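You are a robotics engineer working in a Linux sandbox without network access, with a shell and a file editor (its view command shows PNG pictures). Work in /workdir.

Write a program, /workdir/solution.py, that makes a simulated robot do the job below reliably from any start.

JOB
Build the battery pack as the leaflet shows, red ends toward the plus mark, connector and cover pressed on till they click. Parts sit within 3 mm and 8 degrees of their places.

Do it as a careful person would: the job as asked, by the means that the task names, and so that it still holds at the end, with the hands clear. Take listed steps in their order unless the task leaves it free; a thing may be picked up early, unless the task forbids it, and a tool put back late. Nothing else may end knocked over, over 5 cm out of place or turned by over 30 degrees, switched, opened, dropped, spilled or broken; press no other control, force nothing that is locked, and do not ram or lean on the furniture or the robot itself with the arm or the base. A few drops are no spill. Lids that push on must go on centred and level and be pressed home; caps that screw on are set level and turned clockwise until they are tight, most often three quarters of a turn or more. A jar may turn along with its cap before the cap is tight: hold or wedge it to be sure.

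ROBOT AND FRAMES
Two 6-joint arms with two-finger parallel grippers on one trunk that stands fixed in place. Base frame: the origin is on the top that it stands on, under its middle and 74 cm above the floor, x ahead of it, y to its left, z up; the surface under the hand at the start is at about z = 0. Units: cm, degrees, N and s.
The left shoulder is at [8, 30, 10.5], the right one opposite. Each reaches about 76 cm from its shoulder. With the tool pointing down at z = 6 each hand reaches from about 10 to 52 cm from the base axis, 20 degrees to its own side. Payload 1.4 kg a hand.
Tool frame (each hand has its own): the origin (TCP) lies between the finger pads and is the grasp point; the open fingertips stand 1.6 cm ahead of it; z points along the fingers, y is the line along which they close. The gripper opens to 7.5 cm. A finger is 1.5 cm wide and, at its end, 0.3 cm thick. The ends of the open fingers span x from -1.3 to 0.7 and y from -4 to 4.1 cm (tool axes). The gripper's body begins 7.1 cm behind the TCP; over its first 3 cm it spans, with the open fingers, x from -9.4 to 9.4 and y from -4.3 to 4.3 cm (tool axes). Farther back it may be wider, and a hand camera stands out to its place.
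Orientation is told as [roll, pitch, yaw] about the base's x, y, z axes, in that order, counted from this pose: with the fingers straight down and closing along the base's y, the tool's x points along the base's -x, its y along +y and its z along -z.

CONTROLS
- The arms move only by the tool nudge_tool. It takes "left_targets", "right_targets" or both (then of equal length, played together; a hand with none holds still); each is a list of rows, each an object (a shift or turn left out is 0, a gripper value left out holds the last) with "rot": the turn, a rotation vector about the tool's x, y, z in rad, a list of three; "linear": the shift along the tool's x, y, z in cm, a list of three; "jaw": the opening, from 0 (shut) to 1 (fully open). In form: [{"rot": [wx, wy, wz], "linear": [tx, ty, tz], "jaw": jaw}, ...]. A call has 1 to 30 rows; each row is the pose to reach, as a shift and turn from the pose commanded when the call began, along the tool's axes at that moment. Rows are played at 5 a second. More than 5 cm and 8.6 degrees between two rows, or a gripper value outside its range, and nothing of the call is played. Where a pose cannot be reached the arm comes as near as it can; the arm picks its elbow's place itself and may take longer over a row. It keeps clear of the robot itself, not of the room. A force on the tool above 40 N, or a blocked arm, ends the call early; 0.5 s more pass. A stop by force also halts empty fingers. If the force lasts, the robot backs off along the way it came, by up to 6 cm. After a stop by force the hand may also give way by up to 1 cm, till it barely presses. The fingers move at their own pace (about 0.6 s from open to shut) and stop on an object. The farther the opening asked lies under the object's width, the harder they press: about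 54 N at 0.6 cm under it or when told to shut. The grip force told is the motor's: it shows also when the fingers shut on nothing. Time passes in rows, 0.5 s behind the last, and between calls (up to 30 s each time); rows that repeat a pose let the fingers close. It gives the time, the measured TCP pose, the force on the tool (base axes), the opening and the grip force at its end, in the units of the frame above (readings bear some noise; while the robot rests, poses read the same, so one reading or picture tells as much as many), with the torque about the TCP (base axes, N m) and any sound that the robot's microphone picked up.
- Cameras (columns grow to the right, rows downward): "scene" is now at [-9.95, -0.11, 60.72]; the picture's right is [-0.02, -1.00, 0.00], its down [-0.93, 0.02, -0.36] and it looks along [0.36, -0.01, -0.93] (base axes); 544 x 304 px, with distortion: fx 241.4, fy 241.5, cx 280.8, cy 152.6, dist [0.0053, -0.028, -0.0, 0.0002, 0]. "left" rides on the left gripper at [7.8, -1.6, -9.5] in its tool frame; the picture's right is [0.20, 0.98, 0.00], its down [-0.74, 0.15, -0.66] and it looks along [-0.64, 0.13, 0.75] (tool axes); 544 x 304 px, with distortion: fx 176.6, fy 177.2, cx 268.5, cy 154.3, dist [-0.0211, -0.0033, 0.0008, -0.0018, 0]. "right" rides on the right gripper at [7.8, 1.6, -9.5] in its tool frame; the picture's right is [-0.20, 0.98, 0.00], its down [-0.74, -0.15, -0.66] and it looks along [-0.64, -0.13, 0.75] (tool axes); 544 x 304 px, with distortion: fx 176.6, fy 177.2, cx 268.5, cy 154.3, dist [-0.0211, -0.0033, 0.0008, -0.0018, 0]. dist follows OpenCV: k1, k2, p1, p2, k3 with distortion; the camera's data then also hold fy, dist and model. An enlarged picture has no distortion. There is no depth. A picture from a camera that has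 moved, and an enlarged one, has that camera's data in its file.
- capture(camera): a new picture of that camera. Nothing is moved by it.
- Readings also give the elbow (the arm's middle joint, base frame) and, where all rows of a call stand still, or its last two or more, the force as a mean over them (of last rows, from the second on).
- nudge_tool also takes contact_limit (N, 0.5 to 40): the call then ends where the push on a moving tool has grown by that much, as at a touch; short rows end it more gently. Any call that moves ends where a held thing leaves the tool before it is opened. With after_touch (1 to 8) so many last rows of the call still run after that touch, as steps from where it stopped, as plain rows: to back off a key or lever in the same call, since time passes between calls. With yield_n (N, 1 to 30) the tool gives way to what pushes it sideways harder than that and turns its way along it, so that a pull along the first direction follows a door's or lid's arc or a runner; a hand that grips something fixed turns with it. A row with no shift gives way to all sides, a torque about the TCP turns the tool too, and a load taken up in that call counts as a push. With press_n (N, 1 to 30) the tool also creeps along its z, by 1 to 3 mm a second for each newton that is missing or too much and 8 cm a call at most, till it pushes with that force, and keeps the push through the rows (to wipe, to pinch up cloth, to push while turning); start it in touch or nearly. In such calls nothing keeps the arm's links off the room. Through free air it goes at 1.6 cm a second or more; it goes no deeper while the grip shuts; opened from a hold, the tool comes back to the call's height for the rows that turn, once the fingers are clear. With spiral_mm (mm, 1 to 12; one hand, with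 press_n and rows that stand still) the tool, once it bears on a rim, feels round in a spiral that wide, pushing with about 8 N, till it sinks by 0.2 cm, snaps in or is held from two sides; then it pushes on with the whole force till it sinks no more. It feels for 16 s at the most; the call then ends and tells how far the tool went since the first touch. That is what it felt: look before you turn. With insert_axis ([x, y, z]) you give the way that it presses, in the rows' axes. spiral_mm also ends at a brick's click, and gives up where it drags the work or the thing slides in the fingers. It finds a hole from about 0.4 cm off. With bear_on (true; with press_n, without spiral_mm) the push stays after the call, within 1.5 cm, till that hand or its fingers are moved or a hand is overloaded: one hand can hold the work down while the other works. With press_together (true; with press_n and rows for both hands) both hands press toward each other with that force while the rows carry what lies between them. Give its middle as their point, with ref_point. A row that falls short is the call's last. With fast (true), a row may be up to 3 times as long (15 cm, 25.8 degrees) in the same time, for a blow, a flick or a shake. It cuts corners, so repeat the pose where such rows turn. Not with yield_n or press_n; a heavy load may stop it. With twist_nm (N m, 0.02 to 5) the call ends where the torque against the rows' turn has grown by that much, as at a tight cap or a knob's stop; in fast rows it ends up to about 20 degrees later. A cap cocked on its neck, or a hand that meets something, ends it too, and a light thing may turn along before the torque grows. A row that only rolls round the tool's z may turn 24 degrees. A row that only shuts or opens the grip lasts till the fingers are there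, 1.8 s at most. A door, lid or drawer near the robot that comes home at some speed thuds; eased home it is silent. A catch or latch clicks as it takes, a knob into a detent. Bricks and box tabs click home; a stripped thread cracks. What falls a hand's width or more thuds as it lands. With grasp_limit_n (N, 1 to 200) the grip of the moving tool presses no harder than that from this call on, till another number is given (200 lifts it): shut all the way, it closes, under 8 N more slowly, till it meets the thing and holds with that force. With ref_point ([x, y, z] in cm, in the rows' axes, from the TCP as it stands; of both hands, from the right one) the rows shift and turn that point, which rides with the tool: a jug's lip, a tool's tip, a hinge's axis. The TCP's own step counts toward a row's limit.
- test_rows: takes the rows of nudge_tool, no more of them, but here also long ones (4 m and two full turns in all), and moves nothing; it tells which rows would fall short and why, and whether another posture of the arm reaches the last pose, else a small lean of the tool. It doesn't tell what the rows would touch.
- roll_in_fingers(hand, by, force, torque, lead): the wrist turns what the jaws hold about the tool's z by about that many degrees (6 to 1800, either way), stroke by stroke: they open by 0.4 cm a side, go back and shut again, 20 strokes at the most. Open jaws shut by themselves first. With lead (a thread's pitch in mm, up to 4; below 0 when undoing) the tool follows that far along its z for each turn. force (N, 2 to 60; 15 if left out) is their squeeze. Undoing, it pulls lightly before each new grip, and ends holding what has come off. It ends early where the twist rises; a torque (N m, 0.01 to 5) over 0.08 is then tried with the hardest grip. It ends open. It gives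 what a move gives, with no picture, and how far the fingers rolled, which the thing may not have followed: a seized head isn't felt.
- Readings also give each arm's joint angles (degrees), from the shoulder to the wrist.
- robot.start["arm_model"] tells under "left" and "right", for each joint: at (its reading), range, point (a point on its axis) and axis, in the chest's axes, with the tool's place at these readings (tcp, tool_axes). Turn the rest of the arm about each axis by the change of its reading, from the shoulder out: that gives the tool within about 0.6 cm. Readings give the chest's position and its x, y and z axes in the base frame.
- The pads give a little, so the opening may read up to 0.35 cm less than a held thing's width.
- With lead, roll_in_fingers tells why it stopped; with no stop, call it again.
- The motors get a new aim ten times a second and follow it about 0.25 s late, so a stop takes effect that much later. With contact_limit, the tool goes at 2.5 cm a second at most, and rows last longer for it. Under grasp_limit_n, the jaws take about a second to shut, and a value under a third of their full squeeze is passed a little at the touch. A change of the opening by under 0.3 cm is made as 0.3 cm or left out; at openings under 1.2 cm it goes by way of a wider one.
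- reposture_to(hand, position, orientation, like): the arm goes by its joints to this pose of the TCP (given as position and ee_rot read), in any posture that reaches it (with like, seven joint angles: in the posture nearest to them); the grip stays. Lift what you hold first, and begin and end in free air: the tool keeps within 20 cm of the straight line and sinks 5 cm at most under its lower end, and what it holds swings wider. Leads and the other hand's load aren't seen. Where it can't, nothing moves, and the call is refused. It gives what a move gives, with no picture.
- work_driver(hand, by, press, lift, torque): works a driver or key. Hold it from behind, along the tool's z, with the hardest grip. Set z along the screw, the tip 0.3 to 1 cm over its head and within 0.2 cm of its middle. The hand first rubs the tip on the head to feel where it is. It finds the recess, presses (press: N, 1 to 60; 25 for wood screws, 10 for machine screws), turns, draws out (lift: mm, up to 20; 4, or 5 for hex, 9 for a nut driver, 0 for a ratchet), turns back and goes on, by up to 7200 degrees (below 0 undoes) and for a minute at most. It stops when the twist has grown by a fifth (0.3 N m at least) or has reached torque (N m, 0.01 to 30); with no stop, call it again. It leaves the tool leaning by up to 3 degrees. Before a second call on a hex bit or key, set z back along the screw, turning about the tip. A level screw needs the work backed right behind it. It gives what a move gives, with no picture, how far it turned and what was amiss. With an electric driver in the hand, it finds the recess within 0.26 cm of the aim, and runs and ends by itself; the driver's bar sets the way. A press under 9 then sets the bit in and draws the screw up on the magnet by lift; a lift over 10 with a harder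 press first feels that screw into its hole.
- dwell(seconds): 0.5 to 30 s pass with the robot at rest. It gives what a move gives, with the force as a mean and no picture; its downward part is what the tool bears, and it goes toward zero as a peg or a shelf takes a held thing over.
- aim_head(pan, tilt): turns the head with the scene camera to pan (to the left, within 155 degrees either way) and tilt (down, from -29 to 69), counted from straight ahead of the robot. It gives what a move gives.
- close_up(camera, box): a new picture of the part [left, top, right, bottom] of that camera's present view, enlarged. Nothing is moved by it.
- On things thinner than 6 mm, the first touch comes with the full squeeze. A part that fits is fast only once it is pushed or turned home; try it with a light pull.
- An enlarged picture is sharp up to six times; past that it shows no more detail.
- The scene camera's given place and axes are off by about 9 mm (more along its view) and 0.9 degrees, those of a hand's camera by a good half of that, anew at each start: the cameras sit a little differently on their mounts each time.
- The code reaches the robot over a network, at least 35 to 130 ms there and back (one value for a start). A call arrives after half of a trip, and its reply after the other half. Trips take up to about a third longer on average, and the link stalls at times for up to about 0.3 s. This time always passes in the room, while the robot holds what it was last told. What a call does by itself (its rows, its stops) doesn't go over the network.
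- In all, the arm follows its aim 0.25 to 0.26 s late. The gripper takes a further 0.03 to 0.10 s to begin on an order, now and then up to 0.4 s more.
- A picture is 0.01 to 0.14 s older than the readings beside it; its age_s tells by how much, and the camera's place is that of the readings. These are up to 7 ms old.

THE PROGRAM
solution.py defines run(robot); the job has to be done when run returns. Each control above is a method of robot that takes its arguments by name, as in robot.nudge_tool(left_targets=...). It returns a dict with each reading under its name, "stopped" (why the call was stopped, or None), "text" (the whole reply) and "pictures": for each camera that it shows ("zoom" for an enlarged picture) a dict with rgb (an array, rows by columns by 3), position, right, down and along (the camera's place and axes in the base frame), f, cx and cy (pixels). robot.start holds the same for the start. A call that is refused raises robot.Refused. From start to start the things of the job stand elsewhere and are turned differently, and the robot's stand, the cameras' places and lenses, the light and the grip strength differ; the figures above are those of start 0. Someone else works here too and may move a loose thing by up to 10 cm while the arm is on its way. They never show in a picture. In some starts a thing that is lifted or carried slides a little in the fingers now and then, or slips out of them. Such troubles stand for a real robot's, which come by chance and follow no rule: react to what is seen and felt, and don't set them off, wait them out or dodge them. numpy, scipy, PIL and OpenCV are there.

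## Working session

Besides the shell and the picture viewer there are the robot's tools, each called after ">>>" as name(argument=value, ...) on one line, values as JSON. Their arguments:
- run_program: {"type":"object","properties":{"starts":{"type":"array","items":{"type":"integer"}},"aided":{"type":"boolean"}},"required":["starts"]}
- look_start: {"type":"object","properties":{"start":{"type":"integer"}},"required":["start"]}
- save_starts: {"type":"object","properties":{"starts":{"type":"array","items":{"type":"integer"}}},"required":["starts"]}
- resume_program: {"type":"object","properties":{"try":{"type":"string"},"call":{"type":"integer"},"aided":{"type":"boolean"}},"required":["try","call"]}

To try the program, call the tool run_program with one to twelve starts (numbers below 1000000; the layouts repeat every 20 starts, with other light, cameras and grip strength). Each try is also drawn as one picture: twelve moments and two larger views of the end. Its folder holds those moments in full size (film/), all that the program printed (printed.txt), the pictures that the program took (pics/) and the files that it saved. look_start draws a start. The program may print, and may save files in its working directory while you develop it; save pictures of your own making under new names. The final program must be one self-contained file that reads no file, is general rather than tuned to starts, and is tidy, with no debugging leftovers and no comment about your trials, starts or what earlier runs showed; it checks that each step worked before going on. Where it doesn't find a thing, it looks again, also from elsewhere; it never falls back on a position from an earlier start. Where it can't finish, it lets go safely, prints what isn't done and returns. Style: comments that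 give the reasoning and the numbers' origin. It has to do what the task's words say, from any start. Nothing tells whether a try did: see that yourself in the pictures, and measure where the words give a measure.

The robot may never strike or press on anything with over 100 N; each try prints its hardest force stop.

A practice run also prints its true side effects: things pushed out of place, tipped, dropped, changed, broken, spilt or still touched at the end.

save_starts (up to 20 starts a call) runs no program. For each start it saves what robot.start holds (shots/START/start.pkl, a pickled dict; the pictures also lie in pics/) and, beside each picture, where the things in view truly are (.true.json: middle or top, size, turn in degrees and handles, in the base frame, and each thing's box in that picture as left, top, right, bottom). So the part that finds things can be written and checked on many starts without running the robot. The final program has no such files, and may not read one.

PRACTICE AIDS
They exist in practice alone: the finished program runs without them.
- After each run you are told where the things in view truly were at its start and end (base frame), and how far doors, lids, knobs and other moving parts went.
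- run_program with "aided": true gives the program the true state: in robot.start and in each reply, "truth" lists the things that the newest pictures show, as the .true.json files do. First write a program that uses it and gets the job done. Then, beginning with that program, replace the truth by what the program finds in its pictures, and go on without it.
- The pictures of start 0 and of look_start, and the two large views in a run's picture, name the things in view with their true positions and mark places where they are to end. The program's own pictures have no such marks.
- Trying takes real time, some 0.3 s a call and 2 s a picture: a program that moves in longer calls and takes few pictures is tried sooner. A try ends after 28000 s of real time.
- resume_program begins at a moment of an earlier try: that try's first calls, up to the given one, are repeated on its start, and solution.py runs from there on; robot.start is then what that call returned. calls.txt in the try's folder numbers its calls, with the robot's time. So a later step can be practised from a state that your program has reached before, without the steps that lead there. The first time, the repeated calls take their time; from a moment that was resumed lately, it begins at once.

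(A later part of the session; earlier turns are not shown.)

View /workdir/runs/062_start7060/film.png

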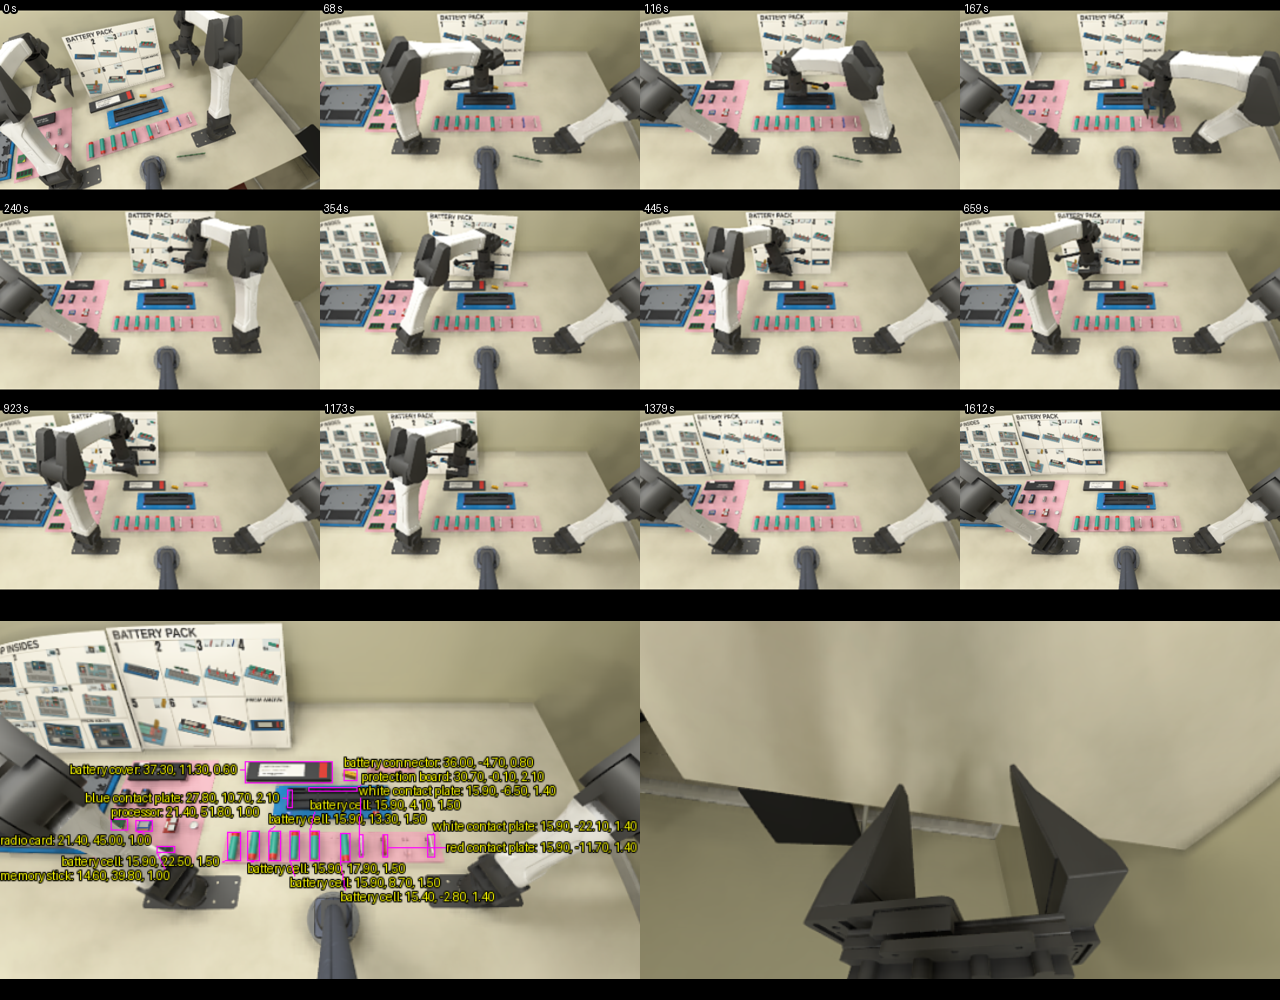

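```bash
cd /workdir && cat dev/src/25_search.py
```

```text
# ------------------------------------------------------------------- searching pictures

TABLE_GRID = np.moveaxis(np.mgrid[-30:16, -40:41, :1][..., 0], 0, -1).astype(float)


def ramp(value, nought, one):
    return np.clip((value - nought) / (one - nought), 0, 1)


class Search:
    """Finds things in a view by their colours, wherever they rest on the supports."""

    def __init__(self, view, supports):
        self.view, self.supports, self.maps = view, supports, {}
        self.open = (view.image.max(2) > 0).astype(np.float32)
        image = cv2.GaussianBlur(view.image, (0, 0), .7)
        self.tint = chroma(image)
        # The light falls off in shadows and toward the picture's rim, so brightness is taken
        # from the table and the mats nearby. In blue they are alike and white stands out most.
        small = cv2.resize(image, None, fx=1 / 8, fy=1 / 8, interpolation=cv2.INTER_AREA)
        ground = np.min([norm(chroma(small) - chroma(np.array(c)), axis=2) for c in (TABLE, PINK)], 0)
        bare = ((ground < .06) & (small[..., 2] > .55)).astype(np.float32)
        sums = [cv2.GaussianBlur(a, (0, 0), view.f / 100) + 1e-3 for a in (bare * small[..., 2], bare)]
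        self.bright = image[..., 2] / cv2.resize(sums[0] / sums[1], tuple(view.size))

    def hide(self, things):
        """Leaves out the parts of the picture that known things cover."""
        for shape, pose in things:
            for solid in shape.bulk:
                pixels = self.view.project(carry(pose, solid.corners))
                if np.abs(pixels).max() < 1e4:      # all of it is in front of the camera
                    cv2.fillConvexPoly(self.open, cv2.convexHull(np.round(pixels).astype(np.int32)), 0)

    def likeness(self, colour):
        """From 0 to 1 for each pixel. Thin things mix with their ground, so half the
        colour's strength is enough where the hue is right."""
        if colour not in self.maps:
            wanted = chroma(np.array(colour, np.float32))
            if norm(wanted) > .2:
                share = self.tint @ wanted / (wanted @ wanted)
                aside = self.tint @ (wanted[::-1] * (1, -1)) / (wanted @ wanted)
                alike = ramp(share, .25, .55) * np.exp(-(aside / np.maximum(share, .25) / .35) ** 2)
            else:
                shade = (.62, .48) if colour[1] < .5 else (1.08, 1.18)
                alike = ramp(norm(self.tint - wanted, axis=2), .3, .15) * ramp(self.bright, *shade)
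            self.maps[colour] = alike.astype(np.float32)
        return self.maps[colour]

    def match(self, colour, points):
        """How like the colour the points look, and whether they can be seen at all."""
        pixels = self.view.project(points).astype(np.float32)
        return [cv2.remap(image, pixels, None, cv2.INTER_LINEAR)
                for image in (self.likeness(colour), self.open)]

    def score(self, shape, key, poses, thinning=1):
        """For each pose: the area that has its expected colour, less what fails to and
        what spills over the outline; and the same as a share of the whole."""
        points, normals, colours, area = shape.skin
        normals = normals[::thinning] @ poses[:, :3, :3].transpose(0, 2, 1)
        points, colours = carry(poses, points[::thinning]), colours[::thinning]
        facing = np.einsum("nki,ni->nk", normals, unit(self.view.eye - poses[:, :3, 3]))
        right = whole = 1e-6
        for colour in set(map(tuple, colours)) - {STEEL, DARK, OCHRE}:      # mirrors and fine lines
            own = (colours == colour).all(1)
            weight = np.maximum(facing[:, own], 0) * area * thinning
            if colour == WHITE:         # it shows grey but on upward faces
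                weight *= normals[:, own, 2] > .7
            alike, seen = self.match(colour, points[:, own])
            right = right + (weight * seen * alike).sum(1)
            whole = whole + (weight * (.3 + .7 * seen)).sum(1)
        # Of two points over each other beside the thing, one lies outside its outline.
        steps = [s for s in itertools.product(np.linspace(-1, 1, 5), repeat=2) if 1 in np.abs(s)]
        middle, half = (shape.low + shape.high) / 2, shape.size / 2 + (.45, .45, 0)
        rings = [middle + np.insert(steps, 2, level, 1) * half for level in (-1, 1)]
        spill = np.minimum(*[np.multiply(*self.match(key, carry(poses, ring))) for ring in rings])
        share = right / whole - .7 * spill.mean(1)
        return whole * (share - .35), share

    def climb(self, shape, key, pose, second=None):
        """The best pose near a rough one, by random steps that take after the best ones.
        With a search of a second view, its height and tilt are sought, too."""
        def judged(poses, thinning=1):
            return np.mean([s.score(shape, key, poses, thinning) for s in (self, second) if s], 0)

        random, length = np.random.default_rng(0), shape.size[0]
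        free = np.eye(6) if second else np.eye(6)[[0, 1, 5]]
        spread = .2 + length / 8, .2 + min(shape.size[1:]) / 8, .5, 20, 60 / length, 60 / length
        scatter = np.diag(free @ spread) ** 2
        for thinning in (3,) * 7 + (1,) * 3:
            steps = random.multivariate_normal(np.zeros(len(free)), scatter, 16 * len(free))
            merit = judged(pose @ moved(HERE, steps @ free), thinning)[0]
            best = steps[np.argsort(-merit)[:len(steps) // 6]]
            pose = pose @ moved(HERE, best.mean(0) @ free)
            scatter = .3 * scatter + .7 * best.T @ best / len(best)
        return *np.ravel(judged(pose[None])), pose

    def rested(self, shape, poses):
        """Poses moved along the line of sight till they rest on what lies under their middle."""
        middles = poses[:, :3, 3]
        under = np.max([np.where(s.clearance(p, middles * (1, 1, 0)) < .01, 2 * p[2, 3], 0)
                        for s, p in self.supports], 0)
        rays = middles - self.view.eye
        return shifted(poses, rays * ((under - shape.low[2] - middles[:, 2]) / rays[:, 2])[:, None])

    def find(self, shape, key, region):
        """Upright poses and their shares, the best first. key is the colour that gives the
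        thing away; region tells which places are worth a look."""
        random, eye = np.random.default_rng(0), self.view.eye
        pixels = random.permutation(np.argwhere(self.likeness(key) * self.open > .5))[:40000]
        rays = self.view.rays(pixels[:, ::-1].astype(float))
        rays = rays[rays[:, 2] < -.15]
        ground = eye + rays * cast_all(self.supports, eye, rays)[0][:, None]
        worth = region(ground)
        rays, ground = rays[worth], ground[worth]
        if not len(rays):
            return []
        # Each square centimetre that shows the colour gets the same number of guesses.
        _, square, count = np.unique(np.round(ground[:, :2]), axis=0, return_inverse=True,
                                     return_counts=True)
        pick = random.choice(len(rays), int(np.clip(150 * len(count), 3000, 20000)),
                             p=1 / count[square.ravel()] / len(count))
        rays, ground = rays[pick], ground[pick]
        # A guess puts a point of the thing's top on a pixel's ray, at any turn.
        points, normals, colours, _ = shape.skin
        marks = points[(colours == key).all(1) & (normals[:, 2] > .5)]
        marks = marks[random.integers(len(marks), size=len(pick))]
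        height = ground[:, 2] + marks[:, 2] - shape.low[2]
        poses = (frame(eye + rays * ((height - eye[2]) / rays[:, 2])[:, None])
                 @ turn(random.uniform(0, 360, (len(pick), 1)) * Z) @ frame(-marks))
        poses = self.rested(shape, poses)
        merit = np.concatenate([self.score(shape, key, batch, 7)[1]
                                for batch in np.array_split(poses, len(poses) // 3000 + 1)])
        enough, found, best = max(.15, merit.max() / 2), [], []
        while merit.max() >= enough and len(found) < 24:
            pose = poses[merit.argmax()]
            same = norm(poses[:, :3, 3] - pose[:3, 3], axis=1) < shape.size[0] / 3
            merit[same & (poses[:, :3, 0] @ pose[:3, 0] > .7)] = -1
            found.append(self.climb(shape, key, pose))
        for _, share, pose in sorted(found, key=lambda f: -f[0]):
            if share > .3 and all(shape.clearance(other, carry(pose, points[::10])).mean() > .5
                                  for other, _ in best):
                best.append((self.rested(shape, pose[None])[0], share))
        return sorted(best, key=lambda b: -b[1])

    def patches(self, mask, height, bridged):
        """Outlines of the large areas in a mask, as they would lie at a height."""
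        mask = (mask * self.open).astype(np.uint8)
        bridged = int(bridged * self.view.f / norm(self.view.eye))
        for operation, size in ((cv2.MORPH_OPEN, 5), (cv2.MORPH_CLOSE, bridged)):
            mask = cv2.morphologyEx(mask, operation, np.ones((size, size)))
        for contour in cv2.findContours(mask, cv2.RETR_EXTERNAL, cv2.CHAIN_APPROX_NONE)[0]:
            rays = self.view.rays(contour[:, 0].astype(float))
            yield (self.view.eye + rays * (height - self.view.eye[2]) / rays[:, 2:])[:, :2]

    def clearings(self, points):
        """How far each point of a 1 cm grid on the table lies from all that isn't bare table."""
        bare = (norm(self.tint, axis=2) < .07) & (self.bright > .75) & (self.bright < 1.12)
        bare = cv2.erode(cv2.medianBlur((bare * self.open).astype(np.uint8), 3), np.ones((7, 7)))
        seen = cv2.remap(bare, self.view.project(points).astype(np.float32), None, cv2.INTER_NEAREST)
        return cv2.distanceTransform(np.pad(seen, 1), cv2.DIST_L2, 5)[1:-1, 1:-1]

    def pads(self):
        """The pink mats that parts lie on, as boxes half a centimetre high."""
        for points in self.patches(self.likeness(PINK) > .6, .4, 3):
            middle, size, yaw = cv2.minAreaRect(points.astype(np.float32))
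            if min(size) > 2 and max(size) > 8:
                yield Shape([centred((*size, .5), PINK)]), frame((*middle, .25)) @ turn(yaw * Z)

    def leaflets(self):
        """Keep-out wedges for the white boards that stand behind the work. They are at least
        42 cm wide and 26 high and lean back by 30 degrees or more; their white begins 0.7 cm
        off the foot. Paper is bluer than the table next to it by 0.04 to 0.09."""
        tint = cv2.GaussianBlur(self.tint, (0, 0), 1.5)
        behind = self.view.project(TABLE_GRID[TABLE_GRID[:, 0, 0] > 0]).astype(np.float32)
        table = cv2.remap(tint, behind, None, cv2.INTER_NEAREST)
        tint -= np.median(table[norm(table, axis=2) < .08], 0)
        paper = (np.abs(tint[..., 0]) < .1) & (tint[..., 1] < -.028) & (self.bright > .85)
        for points in self.patches(paper, 0, 1):
            foot = np.percentile(points[:, 0], 2) - .7
            if foot > JIG.high[0] and np.ptp(points[:, 0]) > 20:
                sides = points[points[:, 0] < foot + 12, 1]
                margin = 6 + max(42 - np.ptp(sides), 0)     # the rest may lie to either side
                corners = [(foot + x, y, z) for y in (sides.min() - margin, sides.max() + margin)
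                           for x, z in ((0, 0), (12, 26), (30, 26), (30, 0))]
                yield Shape([Solid(corners, WHITE)]), HERE
```

```bash
cd /workdir && cat dev/lib.py && cat mk.sh && grep "survey base" runs/0[456]*/notes.txt | awk '{print $(NF-1), $NF}' | sort | uniq -c
```

```text
import glob,os,sys,pickle,time,json
for _f in sorted(glob.glob('/workdir/dev/src/*.py')): exec(compile(open(_f).read(),_f,'exec'))
from PIL import Image
np.set_printoptions(precision=3,suppress=True,linewidth=170)
def load(run): return pickle.load(open(glob.glob(f'/workdir/runs/{run}*/log.pkl')[0],'rb'))
def bytag(log,tag,name='close_up'): return [list(e[2]['pictures'].values())[0] for e in log if e[0]==name and e[1]['tag']==tag]
def draw(view,items,others=(),s=2,g=.65,sp=2.5):
    im=np.clip(view.image/max(1.,np.percentile(view.image,99.5)),0,1)**g
    im=cv2.resize((im*255).astype(np.uint8),None,fx=s,fy=s,interpolation=cv2.INTER_CUBIC)
    cols=[(255,255,0),(255,0,255),(0,255,0),(255,0,0)]
    for i,(sh,po) in enumerate(items):
        pts=outline(sh,po,view,[o for o in list(others)+list(items) if o[1] is not po],sp)[0]
        for u in np.round((view.project(pts)+.5)*s-.5).astype(int):
            if 0<=u[0]<im.shape[1] and 0<=u[1]<im.shape[0]: im[u[1],u[0]]=cols[i%4]
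    return im
def sheet(ims,cols,out='/tmp/o.png'):
    h=max(i.shape[0] for i in ims);w=max(i.shape[1] for i in ims);rows=(len(ims)+cols-1)//cols
    W=np.zeros((h*rows,w*cols,3),np.uint8)
    for k,i in enumerate(ims): W[k//cols*h:k//cols*h+i.shape[0],k%cols*w:k%cols*w+i.shape[1]]=i
    Image.fromarray(W).save(out)
def tool(r,h='right'): return frame(r[h+'_position'],Rotation.from_euler('xyz',r[h+'_ee_rot'],degrees=True).as_matrix()@np.diag([-1,1,-1]))
def state_before(log,pic):
    "last readings before a picture"
    last={}
    for e in log:
        last={**last,**e[2]}
        if any(p is pic for p in e[2].get('pictures',{}).values()): return last
def face(view,pose,o,a,b,ra,rb,s=60,grid=1.):
    A,B=np.meshgrid(np.arange(ra[0],ra[1],1/s),np.arange(rb[1],rb[0],-1/s))
    uv=view.project(carry(pose,np.array(o)+A[...,None]*a+B[...,None]*b))
    im=(np.clip(view.sample(uv,.3)/1.3,0,1)**.7*255).astype(np.uint8).copy()
    for g in np.arange(np.ceil(ra[0]/grid)*grid,ra[1],grid):
        u=int(round((g-ra[0])*s));im[::5,min(u,im.shape[1]-1)]=(255,0,255);cv2.putText(im,'%g'%round(g,2),(u+2,12),0,.4,(255,0,0),1)
    for g in np.arange(np.ceil(rb[0]/grid)*grid,rb[1],grid):
        u=int(round((rb[1]-g)*s));im[min(u,im.shape[0]-1),::5]=(255,0,255);cv2.putText(im,'%g'%round(g,2),(2,u-2),0,.4,(255,0,0),1)
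    return im
LAYOUT=CASE_AT={0:(28.6,0),1:(38.6,0),2:(38.6,5),3:(38.6,0),4:(38.6,0),5:(38.6,5),6:(38.6,5),7:(38.6,-10),8:(38.6,-10),9:(38.6,0),10:(33.6,-5),11:(33.6,0),12:(33.6,0),13:(38.6,5),14:(33.6,-5),15:(38.6,0),16:(38.6,0),17:(38.6,0),18:(38.6,10),19:(33.6,-5)}
def survey(i):
    log=pickle.load(open('/workdir/runs/%s_start%d/log.pkl'%('011' if i<10 else '012',i),'rb'))
    whole=bytag(log,'full')[0];v=View(stitched(bytag(log,'tile'),whole),table_colour(whole),camera_pose(whole))
    return v,log
def show(im,g=.8,top=1.35): return (np.clip(im/top,0,1)**g*255).astype(np.uint8)
_S={}
def sv(i):
    if not _S: _S.update(pickle.load(open('/workdir/dev/surveys.pkl','rb')))
    im,f,c,P,tr=_S[i];return View(dict(rgb=im.astype(np.float32),f=f,cx=c[0],cy=c[1]),1.,P),list({(t['name'],round(t['centre'][1])):t for t in tr}.values())
def note(*a): print(*a)
def rundir(r): return '/workdir/runs/'+r if os.path.isdir('/workdir/runs/'+r) else sorted(glob.glob('/workdir/runs/%s*'%r))[-1]
def getshape(s):
    if isinstance(s,str): return JIG if s=='jig' else [k.forms[-(s[:2]=='ly')] for k in (BOARD,CELL,CONNECTOR,COVER,*PLATES.values()) if s.endswith(k.name)][0].shape
    return Shape([Solid(c,col,radius=r,plain=True) for c,col,r in s])
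def getfit(r,i):
    d=dict(pickle.load(open(rundir(r)+'/fits.pkl','rb'))[i])
    d['v']=View(dict(rgb=cv2.imread(rundir(r)+'/v%03d.png'%d['n'])[...,::-1].astype(np.float32),f=d['f'],cx=d['c'][0],cy=d['c'][1]),160.,d['view'])
    d['shape']=getshape(d['shape']);d['others']=[(getshape(s),p) for s,p in d['others']];return d
def overlay(r,i,size=(640,400),pad=25,whole=False):
    d=getfit(r,i);v=d['v'];u=v.project(carry(d['pose'],d['shape'].box))
    lo=np.clip(u.min(0)-pad,0,v.size-40);hi=np.clip(u.max(0)+pad,lo+40,v.size)
    if whole: lo,hi=np.zeros(2),v.size
    s=float(min(np.array(size)/(hi-lo)));s=min(s,4)
    im=draw(v,[(d['shape'],d['pose'])],d['others'],s=s,sp=4/s)[int(lo[1]*s):int(hi[1]*s),int(lo[0]*s):int(hi[0]*s)].copy()
    cv2.putText(im,'%d q%.2f'%(i,d['q']),(2,12),0,.45,(255,0,0),1);return im
def plot(series,title,w=420,h=280,grid=None):
    im=np.full((h,w,3),255,np.uint8);lo=min(np.min(s) for s in series);hi=max(np.max(s) for s in series)+1e-6
    Yp=lambda v:(h-8-(np.asarray(v)-lo)/(hi-lo)*(h-26)).astype(int)
    if grid:
        for g in np.arange(np.ceil(lo/grid)*grid,hi,grid): im[Yp(g),::3]=170
    for s,c in zip(series,[(0,0,255),(255,0,0),(0,150,0)]):
        p=np.c_[np.linspace(4,w-4,len(s)).astype(int),Yp(s)];cv2.polylines(im,[p.astype(np.int32)],False,c,1,cv2.LINE_AA)
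        for q in p: cv2.circle(im,tuple(q.tolist()),1,c,-1)
    cv2.putText(im,'%s %.2f..%.2f'%(title,lo,hi),(3,12),0,.45,(0,0,0),1);return im
#!/bin/bash
cd /workdir; if [ "$1" = final ]; then cat dev/src/*.py | sed '/^ *note(/d' > solution.py; else cat dev/src/*.py dev/hooks.py $@ > solution.py; fi; python3 -m py_compile solution.py
cd /tmp; OMP_NUM_THREADS=1 python3 - <<'E'
import pickle,runpy
g=runpy.run_path('/workdir/solution.py')
if 'note' in g: g['note']('x'); g['print']('ok') if 'print' in g else 0
import builtins,dis,types
def names(c):
    for i in dis.get_instructions(c):
        if i.opname=='LOAD_GLOBAL': yield i.argval
    for k in c.co_consts:
        if isinstance(k,types.CodeType): yield from names(k)
bad={n for n in names(compile(open('/workdir/solution.py').read(),'s','exec')) if n not in g and not hasattr(builtins,n)}
if bad: print('UNDEFINED',bad)
E
      1 -0.2, 20.0)]
      1 -1.9, -21.0)]
     10 -11.5, -33.7)]
      1 -12.0, -11.7)]
      1 -12.1, -11.7)]
      1 -12.2, -11.4)]
      3 -12.2, -11.5)]
      3 -12.2, -11.6)]
     11 -12.2, -11.7)]
     10 -12.2, -11.8)]
      1 -12.2, -12.0)]
      4 -12.3, -11.4)]
     28 -12.3, -11.6)]
    125 -12.3, -11.7)]
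     40 -12.3, -11.8)]
      2 -12.3, -11.9)]
      3 -12.4, -11.4)]
     17 -12.4, -11.5)]
     54 -12.4, -11.6)]
     41 -12.4, -11.7)]
      4 -12.4, -11.8)]
      1 -12.5, -11.3)]
      1 -12.5, -11.4)]
      5 -12.5, -11.5)]
      8 -12.5, -11.6)]
     10 -12.5, -11.7)]
      1 -12.5, -11.8)]
      1 -12.6, -11.3)]
      2 -12.6, -11.5)]
      4 -20.0, -10.1)]
      3 -20.6, -1.8)]
      1 -21.7, -10.0)]
      1 -22.0, 7.8)]
      1 -22.1, -4.2)]
      1 -22.2, -15.7)]
      1 -22.3, -10.1)]
      1 -22.3, 13.8)]
      1 -23.4, 14.1)]
      1 -23.6, 13.7)]
      1 -23.7, 14.2)]
      1 -23.7, 4.5)]
      1 -23.8, 13.8)]
      1 -23.9, -10.2)]
      1 -23.9, -4.0)]
      1 -23.9, -4.3)]
      1 -23.9, 1.8)]
      1 -23.9, 2.2)]
      1 -23.9, 7.6)]
      1 -24.0, -9.6)]
      3 -25.2, 2.3)]
      1 -25.4, -3.8)]
      1 -25.9, -3.9)]
      1 -25.9, -9.5)]
      1 -26.0, 1.9)]
      1 -26.0, 7.9)]
      1 -26.3, 7.9)]
      1 -27.6, 7.9)]
      4 -4.3, -18.7)]
      6 -6.4, -28.6)]
      1 0.1, -19.5)]
      1 0.3, -18.7)]
      2 0.4, -19.5)]
      1 0.5, -18.6)]
     15 10.0, 11.2)]
      1 10.0, 4.6)]
      2 10.2, 11.0)]
      1 10.2, 11.3)]
      1 10.2, 14.5)]
      1 10.2, 22.9)]
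     11 10.5, 13.1)]
     13 10.8, 8.9)]
     12 11.7, 9.8)]
      1 12.1, 4.9)]
      4 13.2, -27.5)]
      9 14.3, 10.4)]
    141 2 []
      2 3.3, -0.2)]
      1 4.3, 25.7)]
      3 5.2, -28.8)]
      1 5.2, 13.5)]
      3 5.3, 13.5)]
      3 5.6, -20.3)]
      1 5.6, -20.4)]
      2 7.7, -4.7)]
      2 7.8, -4.8)]
      1 8.0, 17.4)]
      1 8.1, 10.4)]
      1 8.8, 15.7)]
      1 9.1, 11.8)]
      1 9.2, 11.9)]
     10 9.5, 15.4)]
      1 9.7, 10.1)]
```

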